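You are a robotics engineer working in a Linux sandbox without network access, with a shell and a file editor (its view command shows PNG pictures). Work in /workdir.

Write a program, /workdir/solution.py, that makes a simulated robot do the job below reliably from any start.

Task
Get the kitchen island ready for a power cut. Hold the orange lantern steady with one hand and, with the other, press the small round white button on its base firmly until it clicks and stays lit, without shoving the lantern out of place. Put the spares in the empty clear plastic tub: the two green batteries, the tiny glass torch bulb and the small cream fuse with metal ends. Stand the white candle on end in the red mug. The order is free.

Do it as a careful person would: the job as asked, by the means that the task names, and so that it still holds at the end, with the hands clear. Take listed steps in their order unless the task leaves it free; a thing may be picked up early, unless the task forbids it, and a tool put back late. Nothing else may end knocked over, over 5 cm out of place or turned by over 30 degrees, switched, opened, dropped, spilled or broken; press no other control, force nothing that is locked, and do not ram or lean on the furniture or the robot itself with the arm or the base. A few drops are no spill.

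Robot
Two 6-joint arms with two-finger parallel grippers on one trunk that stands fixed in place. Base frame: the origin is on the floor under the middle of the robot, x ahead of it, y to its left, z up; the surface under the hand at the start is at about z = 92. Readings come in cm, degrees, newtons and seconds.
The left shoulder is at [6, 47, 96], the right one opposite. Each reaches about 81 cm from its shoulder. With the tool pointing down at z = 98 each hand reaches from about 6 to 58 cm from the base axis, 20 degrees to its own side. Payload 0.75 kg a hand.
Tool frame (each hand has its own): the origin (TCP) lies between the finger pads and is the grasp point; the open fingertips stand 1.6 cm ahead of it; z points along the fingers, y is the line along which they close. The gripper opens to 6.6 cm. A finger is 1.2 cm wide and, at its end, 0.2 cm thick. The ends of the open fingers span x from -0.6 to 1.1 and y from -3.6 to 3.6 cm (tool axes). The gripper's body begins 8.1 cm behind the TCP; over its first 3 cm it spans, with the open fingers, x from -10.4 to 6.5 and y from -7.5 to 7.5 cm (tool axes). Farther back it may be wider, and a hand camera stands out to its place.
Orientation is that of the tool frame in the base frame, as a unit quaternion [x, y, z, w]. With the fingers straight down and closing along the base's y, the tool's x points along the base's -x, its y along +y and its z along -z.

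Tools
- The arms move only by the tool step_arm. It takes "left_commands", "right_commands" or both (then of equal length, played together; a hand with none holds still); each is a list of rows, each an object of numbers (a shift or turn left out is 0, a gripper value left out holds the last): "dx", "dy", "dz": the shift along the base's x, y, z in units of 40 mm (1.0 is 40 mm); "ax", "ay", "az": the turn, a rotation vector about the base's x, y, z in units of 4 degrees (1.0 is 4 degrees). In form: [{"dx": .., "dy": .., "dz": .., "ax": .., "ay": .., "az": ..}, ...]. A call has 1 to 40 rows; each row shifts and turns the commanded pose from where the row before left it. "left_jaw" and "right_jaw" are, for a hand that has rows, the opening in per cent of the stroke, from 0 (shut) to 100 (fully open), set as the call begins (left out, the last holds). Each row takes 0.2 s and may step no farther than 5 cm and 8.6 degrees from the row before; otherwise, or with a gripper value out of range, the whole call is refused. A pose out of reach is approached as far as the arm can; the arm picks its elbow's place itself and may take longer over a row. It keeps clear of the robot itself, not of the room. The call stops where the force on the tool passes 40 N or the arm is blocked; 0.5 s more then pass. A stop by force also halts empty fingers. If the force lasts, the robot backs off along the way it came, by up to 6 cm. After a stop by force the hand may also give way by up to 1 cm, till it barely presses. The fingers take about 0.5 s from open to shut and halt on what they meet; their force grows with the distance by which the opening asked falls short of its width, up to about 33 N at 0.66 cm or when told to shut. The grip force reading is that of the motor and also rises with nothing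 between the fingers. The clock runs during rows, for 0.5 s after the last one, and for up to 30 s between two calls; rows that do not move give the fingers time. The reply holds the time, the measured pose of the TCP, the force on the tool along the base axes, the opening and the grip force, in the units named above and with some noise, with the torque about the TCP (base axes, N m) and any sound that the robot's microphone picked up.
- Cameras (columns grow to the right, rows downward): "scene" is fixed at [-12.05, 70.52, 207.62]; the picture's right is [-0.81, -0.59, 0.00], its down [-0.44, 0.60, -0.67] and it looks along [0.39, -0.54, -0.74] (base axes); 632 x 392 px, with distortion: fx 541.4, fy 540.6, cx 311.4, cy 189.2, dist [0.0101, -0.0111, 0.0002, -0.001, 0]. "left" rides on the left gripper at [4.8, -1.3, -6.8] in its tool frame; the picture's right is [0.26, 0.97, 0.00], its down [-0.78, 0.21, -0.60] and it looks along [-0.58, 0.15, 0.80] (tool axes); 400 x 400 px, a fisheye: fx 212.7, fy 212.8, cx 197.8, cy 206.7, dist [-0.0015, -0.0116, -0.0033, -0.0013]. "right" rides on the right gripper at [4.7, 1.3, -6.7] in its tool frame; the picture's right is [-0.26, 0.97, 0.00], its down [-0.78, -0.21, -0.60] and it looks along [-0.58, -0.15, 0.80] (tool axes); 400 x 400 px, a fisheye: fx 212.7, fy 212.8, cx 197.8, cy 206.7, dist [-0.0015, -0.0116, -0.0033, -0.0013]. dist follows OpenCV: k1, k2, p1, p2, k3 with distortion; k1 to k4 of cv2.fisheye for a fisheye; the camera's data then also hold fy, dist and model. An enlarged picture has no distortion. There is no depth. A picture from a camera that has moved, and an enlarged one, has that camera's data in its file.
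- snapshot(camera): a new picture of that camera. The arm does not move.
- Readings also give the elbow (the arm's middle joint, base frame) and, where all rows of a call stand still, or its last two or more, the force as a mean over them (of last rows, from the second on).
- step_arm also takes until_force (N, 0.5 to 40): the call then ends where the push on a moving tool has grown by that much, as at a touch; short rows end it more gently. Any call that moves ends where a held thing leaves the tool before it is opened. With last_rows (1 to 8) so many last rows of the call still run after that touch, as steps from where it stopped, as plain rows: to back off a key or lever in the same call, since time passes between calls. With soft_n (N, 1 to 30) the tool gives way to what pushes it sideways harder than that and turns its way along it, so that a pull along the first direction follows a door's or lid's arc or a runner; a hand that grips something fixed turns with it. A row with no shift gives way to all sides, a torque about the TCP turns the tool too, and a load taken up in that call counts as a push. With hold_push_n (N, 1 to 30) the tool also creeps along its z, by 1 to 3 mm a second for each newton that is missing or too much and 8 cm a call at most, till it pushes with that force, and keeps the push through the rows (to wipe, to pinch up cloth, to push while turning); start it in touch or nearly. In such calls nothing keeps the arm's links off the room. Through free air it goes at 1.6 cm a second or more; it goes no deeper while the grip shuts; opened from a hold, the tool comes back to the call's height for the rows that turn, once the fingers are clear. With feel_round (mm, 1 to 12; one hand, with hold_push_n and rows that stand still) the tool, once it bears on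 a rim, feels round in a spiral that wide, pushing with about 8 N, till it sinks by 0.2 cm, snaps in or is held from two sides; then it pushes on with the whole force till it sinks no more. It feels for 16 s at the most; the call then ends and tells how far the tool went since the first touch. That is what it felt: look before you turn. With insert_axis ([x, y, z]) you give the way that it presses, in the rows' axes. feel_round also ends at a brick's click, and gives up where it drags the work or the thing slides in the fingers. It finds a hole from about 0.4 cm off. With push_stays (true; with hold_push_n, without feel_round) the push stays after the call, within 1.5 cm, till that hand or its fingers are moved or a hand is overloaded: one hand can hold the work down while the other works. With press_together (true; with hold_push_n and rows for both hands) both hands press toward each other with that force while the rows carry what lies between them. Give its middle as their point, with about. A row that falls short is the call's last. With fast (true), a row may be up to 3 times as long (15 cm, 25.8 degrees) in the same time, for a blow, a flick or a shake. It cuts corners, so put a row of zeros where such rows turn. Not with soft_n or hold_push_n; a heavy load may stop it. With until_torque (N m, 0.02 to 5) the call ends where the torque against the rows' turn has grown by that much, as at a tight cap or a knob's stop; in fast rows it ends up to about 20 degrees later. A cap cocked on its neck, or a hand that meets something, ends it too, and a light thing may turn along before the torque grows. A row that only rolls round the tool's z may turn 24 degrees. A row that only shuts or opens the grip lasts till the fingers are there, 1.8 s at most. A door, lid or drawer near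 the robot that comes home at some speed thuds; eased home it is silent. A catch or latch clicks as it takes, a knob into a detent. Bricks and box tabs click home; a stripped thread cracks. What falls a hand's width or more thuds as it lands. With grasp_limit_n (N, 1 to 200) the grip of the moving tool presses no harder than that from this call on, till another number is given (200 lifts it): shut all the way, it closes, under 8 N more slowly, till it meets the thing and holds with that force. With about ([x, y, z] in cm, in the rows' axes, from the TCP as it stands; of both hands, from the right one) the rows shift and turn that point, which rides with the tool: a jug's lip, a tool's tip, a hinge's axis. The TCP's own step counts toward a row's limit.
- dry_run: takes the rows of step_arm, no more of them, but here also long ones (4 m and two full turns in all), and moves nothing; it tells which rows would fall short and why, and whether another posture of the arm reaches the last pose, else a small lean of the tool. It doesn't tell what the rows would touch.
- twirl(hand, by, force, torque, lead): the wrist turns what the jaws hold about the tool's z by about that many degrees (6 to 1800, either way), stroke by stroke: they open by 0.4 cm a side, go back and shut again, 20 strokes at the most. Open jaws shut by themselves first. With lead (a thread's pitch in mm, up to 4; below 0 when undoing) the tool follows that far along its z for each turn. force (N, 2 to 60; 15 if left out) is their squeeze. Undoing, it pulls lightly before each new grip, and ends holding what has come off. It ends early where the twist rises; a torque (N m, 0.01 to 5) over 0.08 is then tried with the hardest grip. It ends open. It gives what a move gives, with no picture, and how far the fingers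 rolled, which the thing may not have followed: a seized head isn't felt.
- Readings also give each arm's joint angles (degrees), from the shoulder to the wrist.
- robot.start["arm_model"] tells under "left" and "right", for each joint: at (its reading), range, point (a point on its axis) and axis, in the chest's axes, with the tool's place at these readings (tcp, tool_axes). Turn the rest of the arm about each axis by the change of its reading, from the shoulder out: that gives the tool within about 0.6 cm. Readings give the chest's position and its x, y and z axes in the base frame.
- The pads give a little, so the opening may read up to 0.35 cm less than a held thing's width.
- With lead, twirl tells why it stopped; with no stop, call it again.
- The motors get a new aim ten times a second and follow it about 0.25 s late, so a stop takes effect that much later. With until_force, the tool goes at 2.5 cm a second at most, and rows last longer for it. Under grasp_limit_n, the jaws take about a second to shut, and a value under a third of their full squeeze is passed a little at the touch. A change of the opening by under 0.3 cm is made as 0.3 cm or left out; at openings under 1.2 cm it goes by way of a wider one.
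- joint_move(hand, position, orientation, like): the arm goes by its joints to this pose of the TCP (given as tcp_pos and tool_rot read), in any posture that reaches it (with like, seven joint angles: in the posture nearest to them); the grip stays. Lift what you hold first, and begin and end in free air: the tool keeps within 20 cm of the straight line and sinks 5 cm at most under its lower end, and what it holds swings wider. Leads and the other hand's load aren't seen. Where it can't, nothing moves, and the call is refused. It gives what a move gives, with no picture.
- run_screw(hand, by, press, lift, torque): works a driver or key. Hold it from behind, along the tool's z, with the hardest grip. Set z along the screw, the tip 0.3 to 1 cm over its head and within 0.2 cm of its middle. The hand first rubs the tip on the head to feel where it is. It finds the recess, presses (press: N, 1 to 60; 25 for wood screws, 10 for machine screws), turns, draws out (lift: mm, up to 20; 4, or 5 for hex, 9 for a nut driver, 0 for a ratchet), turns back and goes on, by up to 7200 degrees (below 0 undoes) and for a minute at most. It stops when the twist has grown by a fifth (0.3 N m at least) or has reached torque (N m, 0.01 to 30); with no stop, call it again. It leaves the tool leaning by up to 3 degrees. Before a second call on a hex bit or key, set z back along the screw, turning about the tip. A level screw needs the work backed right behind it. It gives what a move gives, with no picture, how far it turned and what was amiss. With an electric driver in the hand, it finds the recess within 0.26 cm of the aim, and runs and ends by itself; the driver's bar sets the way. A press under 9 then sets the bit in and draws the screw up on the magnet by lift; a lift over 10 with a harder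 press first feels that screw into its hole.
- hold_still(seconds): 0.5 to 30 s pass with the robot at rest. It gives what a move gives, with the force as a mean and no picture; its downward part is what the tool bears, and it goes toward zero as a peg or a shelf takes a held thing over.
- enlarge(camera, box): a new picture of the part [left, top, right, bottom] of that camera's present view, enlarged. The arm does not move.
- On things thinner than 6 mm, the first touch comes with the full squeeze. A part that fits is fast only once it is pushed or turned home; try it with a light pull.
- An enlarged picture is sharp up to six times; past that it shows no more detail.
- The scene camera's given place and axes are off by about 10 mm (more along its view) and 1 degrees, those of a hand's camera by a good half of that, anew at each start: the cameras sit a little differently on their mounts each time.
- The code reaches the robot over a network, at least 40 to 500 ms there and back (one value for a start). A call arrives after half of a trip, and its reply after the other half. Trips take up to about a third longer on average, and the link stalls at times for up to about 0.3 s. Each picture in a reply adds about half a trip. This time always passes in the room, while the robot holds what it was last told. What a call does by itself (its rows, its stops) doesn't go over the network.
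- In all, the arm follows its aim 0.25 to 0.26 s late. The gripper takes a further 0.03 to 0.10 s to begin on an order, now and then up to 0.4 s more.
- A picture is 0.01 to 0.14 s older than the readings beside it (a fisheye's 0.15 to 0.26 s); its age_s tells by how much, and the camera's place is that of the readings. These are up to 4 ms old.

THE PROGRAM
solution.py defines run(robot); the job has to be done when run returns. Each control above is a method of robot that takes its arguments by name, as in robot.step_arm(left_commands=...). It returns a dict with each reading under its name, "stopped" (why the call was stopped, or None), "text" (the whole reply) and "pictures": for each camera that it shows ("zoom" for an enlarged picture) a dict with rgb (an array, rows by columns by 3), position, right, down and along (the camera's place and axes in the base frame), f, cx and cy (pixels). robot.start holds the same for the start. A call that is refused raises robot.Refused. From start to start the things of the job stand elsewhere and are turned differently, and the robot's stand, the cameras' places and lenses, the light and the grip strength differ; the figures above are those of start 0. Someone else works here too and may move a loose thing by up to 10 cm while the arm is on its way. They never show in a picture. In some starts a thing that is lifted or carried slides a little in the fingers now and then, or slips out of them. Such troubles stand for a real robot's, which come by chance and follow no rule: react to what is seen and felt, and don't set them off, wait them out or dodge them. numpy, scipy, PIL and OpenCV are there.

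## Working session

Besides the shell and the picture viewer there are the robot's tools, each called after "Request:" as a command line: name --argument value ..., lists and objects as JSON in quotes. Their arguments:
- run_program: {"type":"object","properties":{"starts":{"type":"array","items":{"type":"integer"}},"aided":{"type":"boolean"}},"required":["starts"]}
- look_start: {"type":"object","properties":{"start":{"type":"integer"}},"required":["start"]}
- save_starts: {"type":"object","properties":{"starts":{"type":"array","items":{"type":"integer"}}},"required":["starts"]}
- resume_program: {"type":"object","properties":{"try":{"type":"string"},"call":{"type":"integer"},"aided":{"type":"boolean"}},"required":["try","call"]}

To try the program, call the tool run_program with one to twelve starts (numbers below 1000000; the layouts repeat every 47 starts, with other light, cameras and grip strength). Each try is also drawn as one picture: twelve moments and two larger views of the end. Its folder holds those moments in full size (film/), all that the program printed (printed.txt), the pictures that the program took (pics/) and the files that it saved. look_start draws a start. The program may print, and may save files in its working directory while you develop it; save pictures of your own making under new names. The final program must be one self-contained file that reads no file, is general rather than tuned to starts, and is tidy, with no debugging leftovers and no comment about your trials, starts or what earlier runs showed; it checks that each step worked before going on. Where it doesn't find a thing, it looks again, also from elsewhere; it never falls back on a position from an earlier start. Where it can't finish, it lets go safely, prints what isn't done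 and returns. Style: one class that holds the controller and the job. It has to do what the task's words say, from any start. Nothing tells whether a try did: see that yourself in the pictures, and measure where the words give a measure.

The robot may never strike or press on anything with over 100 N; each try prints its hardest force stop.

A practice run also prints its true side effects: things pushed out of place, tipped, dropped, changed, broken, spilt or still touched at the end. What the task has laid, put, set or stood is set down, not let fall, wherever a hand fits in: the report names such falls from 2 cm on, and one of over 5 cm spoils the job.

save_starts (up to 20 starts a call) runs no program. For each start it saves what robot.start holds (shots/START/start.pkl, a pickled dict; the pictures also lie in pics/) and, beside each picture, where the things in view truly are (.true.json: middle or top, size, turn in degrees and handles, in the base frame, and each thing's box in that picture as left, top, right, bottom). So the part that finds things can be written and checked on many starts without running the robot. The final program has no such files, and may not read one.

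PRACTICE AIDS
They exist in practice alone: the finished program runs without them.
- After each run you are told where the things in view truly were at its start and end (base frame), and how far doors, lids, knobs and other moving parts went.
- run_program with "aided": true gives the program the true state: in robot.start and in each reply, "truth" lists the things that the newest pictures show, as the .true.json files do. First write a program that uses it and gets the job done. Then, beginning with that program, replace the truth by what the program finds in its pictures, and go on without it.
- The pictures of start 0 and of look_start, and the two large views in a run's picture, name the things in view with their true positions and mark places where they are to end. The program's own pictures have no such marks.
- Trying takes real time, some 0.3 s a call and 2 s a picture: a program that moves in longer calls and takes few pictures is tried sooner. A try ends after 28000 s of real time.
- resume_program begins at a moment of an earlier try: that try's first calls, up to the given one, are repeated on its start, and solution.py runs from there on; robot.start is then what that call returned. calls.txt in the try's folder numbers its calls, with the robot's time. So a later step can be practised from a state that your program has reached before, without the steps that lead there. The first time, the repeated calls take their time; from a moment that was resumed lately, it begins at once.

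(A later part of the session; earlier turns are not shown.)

Request:
run_program --starts '[301,302,303,304,305,306,307,308]' --aided true

```text
start 301: the program ran to its end; ended at 215 s after 90 calls; force stops 0; side effects: candle is still touched; picture: runs/037_start301/film.png
truly, at the start (base frame, cm): wind-up lantern middle [54.1, -10.4, 105.4], turned 58.0 degrees; lantern switch middle [59.5, -13.7, 96.5], slid to -0.0 (shut 0.0, open 0.4); torch battery middle [48.1, 27.5, 95.0], turned -143.0 degrees; food tub middle [53.7, 7.3, 95.5], turned 81.0 degrees; torch battery middle [57.8, 18.6, 95.0], turned 18.0 degrees; torch bulb middle [43.3, -11.4, 92.6], turned 27.0 degrees; cartridge fuse middle [44.7, 10.3, 92.7], turned -177.0 degrees; household candle middle [37.9, -33.0, 93.0], turned 176.0 degrees; red mug middle [54.9, -26.8, 96.5], turned -103.0 degrees; sugar cane stick middle [64.2, 43.0, 93.4], turned -175.0 degrees; lantern crank middle [58.8, -2.8, 95.5], turned to 0.0 degrees (shut 0.0, open 360.0)
truly, at the end (base frame, cm): wind-up lantern middle [54.1, -10.4, 105.4], turned 58.0 degrees; lantern switch middle [59.5, -13.7, 96.5], slid to -0.0 (shut 0.0, open 0.4); torch battery middle [48.1, 27.5, 95.0], turned -143.0 degrees; food tub middle [53.7, 7.3, 95.5], turned 81.0 degrees; torch battery middle [57.8, 18.6, 95.0], turned 18.0 degrees; torch bulb middle [43.3, -11.4, 92.6], turned 27.0 degrees; cartridge fuse middle [44.7, 10.3, 92.7], turned -177.0 degrees; household candle middle [37.1, -37.0, 126.7], turned 93.0 degrees; red mug middle [54.9, -26.8, 96.5], turned -103.0 degrees; juice glass middle [67.0, -33.0, 96.8], turned 90.0 degrees
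truly, parts that move: lantern switch slides from 0 (shut) to 4 (open) mm: -0 at the start, -0 to -0 on the way, -0 at the end; lantern crank turns from 0 (shut) to 360 (open) degrees: 0 at the start, 0 to 0 on the way, 0 at the end; island bowl cupboard left drawer slides from 0 (shut) to 300 (open) mm: 0 at the start, 0 to 0 on the way, 0 at the end; cane mill crank turns from 0 (shut) to 360 (open) degrees: -0 at the start, -0 to -0 on the way, -0 at the end; island bowl cupboard right drawer slides from 0 (shut) to 300 (open) mm: 0 at the start, 0 to 0 on the way, 0 at the end; island gadget cupboard left drawer slides from 0 (shut) to 300 (open) mm: 0 at the start, 0 to 0 on the way, 0 at the end

start 302: the program ran to its end; ended at 190 s after 89 calls; force stops 0; side effects: candle is still touched; picture: runs/037_start302/film.png
truly, at the start (base frame, cm): wind-up lantern middle [56.8, 4.1, 105.4], turned -120.0 degrees; lantern switch middle [51.3, 7.2, 96.5], slid to -0.0 (shut 0.0, open 0.4); torch battery middle [53.2, 35.9, 95.0], turned -124.0 degrees; food tub middle [59.0, 24.0, 95.5], turned -6.0 degrees; torch battery middle [56.3, 44.5, 95.0], turned 59.0 degrees; torch bulb middle [41.6, 7.2, 92.6], turned -114.0 degrees; cartridge fuse middle [42.4, 27.7, 92.7], turned -94.0 degrees; household candle middle [43.4, -15.8, 93.0], turned 162.0 degrees; red mug middle [58.6, -19.6, 96.5], turned -45.0 degrees
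truly, at the end (base frame, cm): wind-up lantern middle [56.8, 4.1, 105.4], turned -120.0 degrees; lantern switch middle [51.3, 7.2, 96.5], slid to -0.0 (shut 0.0, open 0.4); torch battery middle [53.2, 35.9, 95.0], turned -124.0 degrees; food tub middle [59.0, 24.0, 95.5], turned -6.0 degrees; torch battery middle [56.3, 44.5, 95.0], turned 59.0 degrees; torch bulb middle [41.6, 7.2, 92.6], turned -114.0 degrees; cartridge fuse middle [42.4, 27.7, 92.7], turned -94.0 degrees; household candle middle [49.0, -41.7, 112.8], turned 91.0 degrees; red mug middle [58.6, -19.6, 96.5], turned -45.0 degrees; fried plantain piece middle [77.6, -38.4, 93.9], turned 90.0 degrees; fried plantain piece middle [77.6, -33.6, 93.9], turned 90.0 degrees; juice glass middle [72.0, -18.0, 96.8], turned 90.0 degrees; side plate middle [80.0, -36.0, 93.0], turned 90.0 degrees; fried plantain piece middle [82.4, -38.4, 93.9], turned 90.0 degrees; fried plantain piece middle [82.4, -33.6, 93.9], turned 90.0 degrees; island gadget cupboard right drawer middle [56.8, -51.7, 76.8], slid to 0.0 (shut 0.0, open 30.0)
truly, parts that move: lantern switch slides from 0 (shut) to 4 (open) mm: -0 at the start, -0 to -0 on the way, -0 at the end; island bowl cupboard right drawer slides from 0 (shut) to 300 (open) mm: 0 at the start, 0 to 0 on the way, 0 at the end; lantern crank turns from 0 (shut) to 360 (open) degrees: 0 at the start, 0 to 0 on the way, 0 at the end; island gadget cupboard left drawer slides from 0 (shut) to 300 (open) mm: 0 at the start, 0 to 0 on the way, 0 at the end; island gadget cupboard right drawer slides from 0 (shut) to 300 (open) mm: 0 at the start, 0 to 0 on the way, 0 at the end

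start 303: the program ran to its end; ended at 192 s after 89 calls; force stops 0; side effects: candle is still touched; picture: runs/037_start303/film.png
truly, at the start (base frame, cm): wind-up lantern middle [53.4, -14.8, 105.4], turned -4.0 degrees; lantern switch middle [53.0, -21.1, 96.5], slid to -0.0 (shut 0.0, open 0.4); torch battery middle [37.4, 13.6, 95.0], turned -105.0 degrees; food tub middle [56.4, 8.6, 95.5], turned -88.0 degrees; torch battery middle [58.2, 27.0, 95.0], turned 84.0 degrees; torch bulb middle [38.6, -4.0, 92.6], turned 132.0 degrees; cartridge fuse middle [43.7, 4.9, 92.7], turned 58.0 degrees; household candle middle [41.6, -34.8, 93.0], turned 158.0 degrees; red mug middle [54.1, -33.1, 96.5], turned 156.0 degrees; lantern crank middle [62.3, -15.4, 95.5], turned to 0.0 degrees (shut 0.0, open 360.0); sugar cane stick middle [64.2, 43.0, 93.4], turned -176.0 degrees
truly, at the end (base frame, cm): wind-up lantern middle [53.4, -14.8, 105.4], turned -4.0 degrees; lantern switch middle [53.0, -21.1, 96.5], slid to -0.0 (shut 0.0, open 0.4); torch battery middle [37.4, 13.6, 95.0], turned -105.0 degrees; food tub middle [56.4, 8.6, 95.5], turned -88.0 degrees; torch battery middle [58.2, 27.0, 95.0], turned 84.0 degrees; torch bulb middle [38.6, -4.0, 92.6], turned 132.0 degrees; cartridge fuse middle [43.7, 4.9, 92.7], turned 58.0 degrees; household candle middle [34.3, -37.5, 114.8], turned -102.0 degrees; red mug middle [54.1, -33.1, 96.5], turned 156.0 degrees; juice glass middle [67.0, -33.0, 96.8], turned 90.0 degrees; lantern crank middle [62.3, -15.4, 95.5], turned to 0.0 degrees (shut 0.0, open 360.0)
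truly, parts that move: lantern switch slides from 0 (shut) to 4 (open) mm: -0 at the start, -0 to -0 on the way, -0 at the end; lantern crank turns from 0 (shut) to 360 (open) degrees: 0 at the start, 0 to 0 on the way, 0 at the end; island bowl cupboard left drawer slides from 0 (shut) to 300 (open) mm: 0 at the start, 0 to 0 on the way, 0 at the end; cane mill crank turns from 0 (shut) to 360 (open) degrees: -0 at the start, -0 to -0 on the way, -0 at the end; island bowl cupboard right drawer slides from 0 (shut) to 300 (open) mm: 0 at the start, 0 to 0 on the way, 0 at the end; island gadget cupboard left drawer slides from 0 (shut) to 300 (open) mm: 0 at the start, 0 to 0 on the way, 0 at the end; island gadget cupboard right drawer slides from 0 (shut) to 300 (open) mm: 0 at the start, 0 to 0 on the way, 0 at the end

start 304: the program ran to its end; ended at 216 s after 88 calls; force stops 0; side effects: candle is still touched; picture: runs/037_start304/film.png
truly, at the start (base frame, cm): wind-up lantern middle [48.4, -12.6, 105.4], turned 66.0 degrees; lantern switch middle [54.2, -15.2, 96.5], slid to -0.0 (shut 0.0, open 0.4); torch battery middle [39.5, 25.5, 95.0], turned -57.0 degrees; food tub middle [48.1, 8.5, 95.5], turned 165.0 degrees; torch battery middle [53.1, 23.7, 95.0], turned 25.0 degrees; torch bulb middle [33.0, 0.8, 92.6], turned 20.0 degrees; cartridge fuse middle [36.1, 16.9, 92.7], turned -143.0 degrees; household candle middle [37.5, -16.9, 93.0], turned 0.0 degrees; red mug middle [49.1, -38.5, 96.5], turned 63.0 degrees
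truly, at the end (base frame, cm): wind-up lantern middle [48.4, -12.6, 105.4], turned 66.0 degrees; lantern switch middle [54.2, -15.2, 96.5], slid to -0.0 (shut 0.0, open 0.4); torch battery middle [39.5, 25.5, 95.0], turned -57.0 degrees; food tub middle [48.1, 8.5, 95.5], turned 165.0 degrees; torch battery middle [53.1, 23.7, 95.0], turned 25.0 degrees; torch bulb middle [33.0, 0.8, 92.6], turned 20.0 degrees; cartridge fuse middle [36.1, 16.9, 92.7], turned -143.0 degrees; household candle middle [37.0, -49.7, 123.4], turned 98.0 degrees; red mug middle [49.1, -38.5, 96.5], turned 63.0 degrees; fried plantain piece middle [67.6, -48.4, 93.9], turned 90.0 degrees; fried plantain piece middle [67.6, -43.6, 93.9], turned 90.0 degrees; juice glass middle [62.0, -28.0, 96.8], turned 90.0 degrees; sugar cane stick middle [59.2, 48.0, 93.4], turned -176.0 degrees; side plate middle [70.0, -46.0, 93.0], turned 90.0 degrees; island gadget cupboard right drawer middle [46.8, -61.6, 76.8], slid to 0.0 (shut 0.0, open 30.0)
truly, parts that move: lantern switch slides from 0 (shut) to 4 (open) mm: -0 at the start, -0 to -0 on the way, -0 at the end; island bowl cupboard left drawer slides from 0 (shut) to 300 (open) mm: 0 at the start, 0 to 0 on the way, 0 at the end; lantern crank turns from 0 (shut) to 360 (open) degrees: 0 at the start, 0 to 0 on the way, 0 at the end; island gadget cupboard left drawer slides from 0 (shut) to 300 (open) mm: 0 at the start, 0 to 0 on the way, 0 at the end; island gadget cupboard right drawer slides from 0 (shut) to 300 (open) mm: 0 at the start, 0 to 0 on the way, 0 at the end

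start 305: the program ran to its end; ended at 195 s after 89 calls; force stops 0; side effects: candle is still touched; picture: runs/037_start305/film.png
truly, at the start (base frame, cm): wind-up lantern middle [49.7, -10.5, 105.4], turned -1.0 degrees; lantern switch middle [49.6, -16.8, 96.5], slid to -0.0 (shut 0.0, open 0.4); torch battery middle [39.6, 26.6, 95.0], turned -117.0 degrees; food tub middle [52.7, 4.2, 95.5], turned 166.0 degrees; torch battery middle [52.4, 27.4, 95.0], turned 9.0 degrees; torch bulb middle [36.3, -1.6, 92.6], turned 175.0 degrees; cartridge fuse middle [55.8, 20.7, 92.7], turned -83.0 degrees; household candle middle [50.0, -27.5, 93.0], turned 91.0 degrees; red mug middle [46.4, -37.8, 96.5], turned 41.0 degrees; lantern crank middle [58.6, -10.6, 95.5], turned to 0.0 degrees (shut 0.0, open 360.0); sugar cane stick middle [64.2, 53.0, 93.4], turned -176.0 degrees; juice glass middle [67.0, -23.0, 96.8], turned 90.0 degrees
truly, at the end (base frame, cm): wind-up lantern middle [49.7, -10.5, 105.4], turned -1.0 degrees; lantern switch middle [49.6, -16.8, 96.5], slid to -0.0 (shut 0.0, open 0.4); torch battery middle [39.6, 26.6, 95.0], turned -117.0 degrees; food tub middle [52.7, 4.2, 95.5], turned 166.0 degrees; torch battery middle [52.4, 27.4, 95.0], turned 9.0 degrees; torch bulb middle [36.3, -1.6, 92.6], turned 175.0 degrees; cartridge fuse middle [55.8, 20.7, 92.7], turned -83.0 degrees; household candle middle [50.1, -49.0, 115.3], turned -78.0 degrees; red mug middle [46.4, -37.8, 96.5], turned 41.0 degrees; fried plantain piece middle [72.6, -43.4, 93.9], turned 90.0 degrees; fried plantain piece middle [72.6, -38.6, 93.9], turned 90.0 degrees; side plate middle [75.0, -41.0, 93.0], turned 90.0 degrees; fried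 plantain piece middle [77.4, -43.4, 93.9], turned 90.0 degrees; juice glass middle [67.0, -23.0, 96.8], turned 90.0 degrees; fried plantain piece middle [77.4, -38.6, 93.9], turned 90.0 degrees; island gadget cupboard right drawer middle [51.8, -56.6, 76.8], slid to 0.0 (shut 0.0, open 30.0)
truly, parts that move: lantern switch slides from 0 (shut) to 4 (open) mm: -0 at the start, -0 to -0 on the way, -0 at the end; lantern crank turns from 0 (shut) to 360 (open) degrees: 0 at the start, 0 to 0 on the way, 0 at the end; island bowl cupboard right drawer slides from 0 (shut) to 300 (open) mm: 0 at the start, 0 to 0 on the way, 0 at the end; island gadget cupboard left drawer slides from 0 (shut) to 300 (open) mm: 0 at the start, 0 to 0 on the way, 0 at the end; island gadget cupboard right drawer slides from 0 (shut) to 300 (open) mm: 0 at the start, 0 to 0 on the way, 0 at the end

start 306: the program ran to its end; ended at 196 s after 87 calls; force stops 0; side effects: candle is still touched; picture: runs/037_start306/film.png
truly, at the start (base frame, cm): wind-up lantern middle [48.2, -18.6, 105.4], turned 106.0 degrees; lantern switch middle [54.3, -16.8, 96.5], slid to -0.0 (shut 0.0, open 0.4); torch battery middle [33.8, 1.3, 95.0], turned 75.0 degrees; food tub middle [49.8, 0.3, 95.5], turned 119.0 degrees; torch battery middle [45.3, 24.6, 95.0], turned 26.0 degrees; torch bulb middle [38.6, 6.3, 92.6], turned 142.0 degrees; cartridge fuse middle [32.5, -9.3, 92.7], turned 89.0 degrees; household candle middle [37.0, -22.2, 93.0], turned -175.0 degrees; red mug middle [43.9, -49.1, 96.5], turned 180.0 degrees; sugar cane stick middle [59.2, 38.0, 93.4], turned -176.0 degrees; sugar cane stick middle [62.8, 38.0, 93.4], turned -4.0 degrees;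 juice glass middle [65.0, 60.0, 96.8], turned 90.0 degrees
truly, at the end (base frame, cm): wind-up lantern middle [48.2, -18.6, 105.4], turned 106.0 degrees; lantern switch middle [54.3, -16.8, 96.5], slid to -0.0 (shut 0.0, open 0.4); torch battery middle [33.8, 1.3, 95.0], turned 75.0 degrees; food tub middle [49.8, 0.3, 95.5], turned 119.0 degrees; torch battery middle [45.3, 24.6, 95.0], turned 26.0 degrees; torch bulb middle [38.6, 6.3, 92.6], turned 142.0 degrees; cartridge fuse middle [32.5, -9.3, 92.7], turned 89.0 degrees; household candle middle [50.2, -41.7, 123.3], turned 74.0 degrees; red mug middle [43.9, -49.1, 96.5], turned 180.0 degrees; juice glass middle [62.0, -38.0, 96.8], turned 90.0 degrees; fried plantain piece middle [67.6, -53.6, 93.9], turned 90.0 degrees; fried plantain piece middle [67.6, -58.4, 93.9], turned 90.0 degrees; fried plantain piece middle [72.4, -53.6, 93.9], turned 90.0 degrees; side plate middle [70.0, -56.0, 93.0], turned 90.0 degrees; juice glass middle [63.0, -15.0, 96.8], turned 90.0 degrees; lantern crank middle [45.7, -10.0, 95.5], turned to 0.0 degrees (shut 0.0, open 360.0)
truly, parts that move: lantern switch slides from 0 (shut) to 4 (open) mm: -0 at the start, -0 to -0 on the way, -0 at the end; island bowl cupboard left drawer slides from 0 (shut) to 300 (open) mm: 0 at the start, 0 to 0 on the way, 0 at the end; cane mill crank turns from 0 (shut) to 360 (open) degrees: -0 at the start, -0 to -0 on the way, -0 at the end; lantern crank turns from 0 (shut) to 360 (open) degrees: 0 at the start, 0 to 0 on the way, 0 at the end; island bowl cupboard right drawer slides from 0 (shut) to 300 (open) mm: 0 at the start, 0 to 0 on the way, 0 at the end; island gadget cupboard left drawer slides from 0 (shut) to 300 (open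) mm: 0 at the start, 0 to 0 on the way, 0 at the end; island gadget cupboard right drawer slides from 0 (shut) to 300 (open) mm: 0 at the start, 0 to 0 on the way, 0 at the end

start 307: the program ran to its end; ended at 195 s after 90 calls; force stops 0; side effects: candle is still touched; picture: runs/037_start307/film.png
truly, at the start (base frame, cm): wind-up lantern middle [46.8, -8.3, 105.4], turned -148.0 degrees; lantern switch middle [43.4, -2.9, 96.5], slid to -0.0 (shut 0.0, open 0.4); torch battery middle [38.5, 13.6, 95.0], turned -134.0 degrees; food tub middle [52.3, 14.1, 95.5], turned -97.0 degrees; torch battery middle [45.1, 34.2, 95.0], turned 65.0 degrees; torch bulb middle [50.6, 3.0, 92.6], turned -1.0 degrees; cartridge fuse middle [32.8, 26.3, 92.7], turned 177.0 degrees; household candle middle [33.4, -16.8, 93.0], turned -169.0 degrees; red mug middle [43.8, -41.4, 96.5], turned -23.0 degrees; lantern crank middle [39.3, -13.1, 95.5], turned to 0.0 degrees (shut 0.0, open 360.0); juice glass middle [62.0, -28.0, 96.8], turned 90.0 degrees; fried plantain piece middle [67.6, -48.4, 93.9], turned 90.0 degrees; fried plantain piece middle [67.6, -43.6, 93.9], turned 90.0 degrees; island gadget cupboard right drawer middle [46.8, -61.6, 76.8], slid to 0.0 (shut 0.0, open 30.0)
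truly, at the end (base frame, cm): wind-up lantern middle [46.8, -8.3, 105.4], turned -148.0 degrees; lantern switch middle [43.4, -2.9, 96.5], slid to -0.0 (shut 0.0, open 0.4); torch battery middle [38.5, 13.6, 95.0], turned -134.0 degrees; food tub middle [52.3, 14.1, 95.5], turned -97.0 degrees; torch battery middle [45.1, 34.2, 95.0], turned 65.0 degrees; torch bulb middle [50.6, 3.0, 92.6], turned -1.0 degrees; cartridge fuse middle [32.8, 26.3, 92.7], turned 177.0 degrees; household candle middle [42.1, -41.9, 126.2], turned -32.0 degrees; red mug middle [43.8, -41.4, 96.5], turned -23.0 degrees; juice glass middle [62.0, -28.0, 96.8], turned 90.0 degrees; fried plantain piece middle [67.6, -43.6, 93.9], turned 90.0 degrees; fried plantain piece middle [67.6, -48.4, 93.9], turned 90.0 degrees; lantern crank middle [39.3, -13.1, 95.5], turned to 0.0 degrees (shut 0.0, open 360.0); side plate middle [70.0, -46.0, 93.0], turned 90.0 degrees; sugar cane stick middle [59.2, 48.0, 93.4], turned -176.0 degrees; fried plantain piece middle [72.4, -43.6, 93.9], turned 90.0 degrees
truly, parts that move: lantern switch slides from 0 (shut) to 4 (open) mm: -0 at the start, -0 to -0 on the way, -0 at the end; lantern crank turns from 0 (shut) to 360 (open) degrees: 0 at the start, 0 to 0 on the way, 0 at the end; island gadget cupboard right drawer slides from 0 (shut) to 300 (open) mm: 0 at the start, 0 to 0 on the way, 0 at the end; cane mill crank turns from 0 (shut) to 360 (open) degrees: -0 at the start, -0 to -0 on the way, -0 at the end; island gadget cupboard left drawer slides from 0 (shut) to 300 (open) mm: 0 at the start, 0 to 0 on the way, 0 at the end; island bowl cupboard right drawer slides from 0 (shut) to 300 (open) mm: 0 at the start, 0 to 0 on the way, 0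 at the end

start 308: the program ran to its end; ended at 182 s after 86 calls; force stops 0; side effects: candle is still touched; picture: runs/037_start308/film.png
truly, at the start (base frame, cm): wind-up lantern middle [52.1, -21.4, 105.4], turned 98.0 degrees; torch battery middle [40.1, 7.0, 95.0], turned 87.0 degrees; food tub middle [55.4, -1.2, 95.5], turned -19.0 degrees; torch battery middle [48.8, 31.9, 95.0], turned 83.0 degrees; torch bulb middle [41.4, -4.5, 92.6], turned -72.0 degrees; cartridge fuse middle [50.2, 9.6, 92.7], turned -103.0 degrees; household candle middle [38.8, -35.3, 93.0], turned 165.0 degrees; red mug middle [50.1, -36.5, 96.5], turned -153.0 degrees; lantern crank middle [50.8, -12.6, 95.5], turned to 0.0 degrees (shut 0.0, open 360.0); sugar cane stick middle [64.2, 43.0, 93.4], turned -176.0 degrees
truly, at the end (base frame, cm): wind-up lantern middle [52.1, -21.4, 105.4], turned 98.0 degrees; lantern switch middle [58.4, -20.5, 96.5], slid to -0.0 (shut 0.0, open 0.4); torch battery middle [40.1, 7.0, 95.0], turned 87.0 degrees; food tub middle [55.4, -1.2, 95.5], turned -19.0 degrees; torch battery middle [48.8, 31.9, 95.0], turned 83.0 degrees; torch bulb middle [41.4, -4.5, 92.6], turned -72.0 degrees; cartridge fuse middle [50.2, 9.6, 92.7], turned -103.0 degrees; household candle middle [40.9, -43.4, 124.5], turned 75.0 degrees; red mug middle [50.1, -36.5, 96.5], turned -153.0 degrees; juice glass middle [67.0, -33.0, 96.8], turned 90.0 degrees; lantern crank middle [50.8, -12.6, 95.5], turned to 0.0 degrees (shut 0.0, open 360.0)
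truly, parts that move: lantern crank turns from 0 (shut) to 360 (open) degrees: 0 at the start, 0 to 0 on the way, 0 at the end; lantern switch slides from 0 (shut) to 4 (open) mm: -0 at the start, -0 to -0 on the way, -0 at the end; island bowl cupboard left drawer slides from 0 (shut) to 300 (open) mm: 0 at the start, 0 to 0 on the way, 0 at the end; cane mill crank turns from 0 (shut) to 360 (open) degrees: -0 at the start, -0 to -0 on the way, -0 at the end; island bowl cupboard right drawer slides from 0 (shut) to 300 (open) mm: 0 at the start, 0 to 0 on the way, 0 at the end; island gadget cupboard left drawer slides from 0 (shut) to 300 (open) mm: 0 at the start, 0 to 0 on the way, 0 at the end; island gadget cupboard right drawer slides from 0 (shut) to 300 (open) mm: 0 at the start, 0 to 0 on the way, 0 at the end
```

```bash
cd /workdir && cp dev/final_v1.py solution.py; grep -h "SETBACK\|Error" runs/037*/log.txt | cut -c1-200; python3 dev/held_eval.py -v | grep "^03[67]" | awk '{print $1,$4,$6}' | tr '\n' ';' | sed 's/_start/_/g'
```

```text
036_11011 -0 84);036_11011 -4 81);036_11011 -4 81);036_11011 -8 76);036_11011 -6 78);036_11011 -12 72);036_11011 -10 75);036_11011 -13 71);036_11011 -14 70);036_300 -2 -85);036_300 90 7);036_300 95 12);036_300 92 8);036_300 96 13);036_300 96 13);036_300 95 12);036_300 97 14);036_300 96 13);037_301 0 89);037_301 0 89);037_301 6 95);037_301 0 89);037_301 6 95);037_301 -0 88);037_301 0 89);037_301 0 89);037_301 1 90);037_302 4 -87);037_302 94 4);037_302 102 11);037_302 13 -78);037_302 18 -72);037_302 88 -2);037_302 95 4);037_302 158 67);037_302 158 68);037_303 0 -80);037_303 -0 -81);037_303 -6 -86);037_303 0 -80);037_303 2 -78);037_303 2 -78);037_303 -1 -81);037_303 2 -78);037_303 -2 -82);037_304 -0 66);037_304 2 68);037_304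 0 66);037_304 -3 63);037_304 2 69);037_304 -2 65);037_304 3 69);037_304 -2 64);037_304 -2 65);037_305 0 57);037_305 -0 56);037_305 -0 56);037_305 -2 54);037_305 -2 55);037_305 -2 55);037_305 -2 55);037_305 -0 56);037_305 -6 51);037_306 0 -86);037_306 0 -86);037_306 -11 -97);037_306 0 -86);037_306 -2 -89);037_306 -2 -88);037_306 0 -86);037_306 -1 -87);037_306 -1 -87);037_307 0 -84);037_307 8 -76);037_307 4 -81);037_307 9 -75);037_307 8 -76);037_307 8 -76);037_307 12 -72);037_307 151 67);037_307 149 65);037_308 -0 91);037_308 -2 90);037_308 -2 90);037_308 -144 -53);037_308 -149 -57);037_308 -138 -47);037_308 -149 -57);037_308 -66 26);037_308 -64 28);
```

```bash
cd /workdir; md5sum solution.py dev/final_v1.py dev/job.py; wc -l src/*.py; ls dev; ls runs | tail -40
```

```text
10e6f986a9f7e6a7ec217181994a6116  solution.py
10e6f986a9f7e6a7ec217181994a6116  dev/final_v1.py
10e6f986a9f7e6a7ec217181994a6116  dev/job.py
    42 src/00_head.py
   246 src/10_geom.py
   259 src/20_views.py
   128 src/30_things.py
   219 src/35_find.py
   291 src/40_ctrl.py
   208 src/50_see.py
   147 src/60_track.py
   235 src/70_carry.py
   235 src/80_lantern.py
    50 src/90_main.py
     4 src/99_run.py
  2064 total
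__pycache__
aid.py
aims.py
ba0.py
ba1.py
base.py
build.sh
calls.py
data.py
edges.pkl
edit.py
evalfind.py
exp_lantern1.py
exp_swing.py
feas.py
feas2.py
feas3.py
feas4.py
final_v1.py
full.py
grip.py
harness.py
held.py
held_est.py
held_eval.py
heldshow.py
inside.py
inside_eval.py
inside_eval2.py
job.py
lan.py
lant.py
lantern_only.py
lastpics.py
m.png
montage.py
o.txt
owed.py
phantom.py
pics.py
pp.py
press.py
reach.py
reg0.py
rel.py
replay.py
show.sh
showsurvey.py
stiff.py
tab.py
trace_job.py
truth.py
tubs.py
verdict.py
why.py
031_start37
031_start38
031_start39
031_start40
031_start41
031_start42
031_start43
031_start44
031_start45
032_start34
032_start35
032_start38
032_start39
032_start40
033_start1001
033_start11011
033_start12012
033_start14014
033_start2040
033_start3008
033_start4004
033_start46
033_start5005
033_start7007
033_start8008
033_start9009
034_start11011
035_start1001
035_start11011
035_start8008
036_start11011
036_start300
037_start301
037_start302
037_start303
037_start304
037_start305
037_start306
037_start307
037_start308
```

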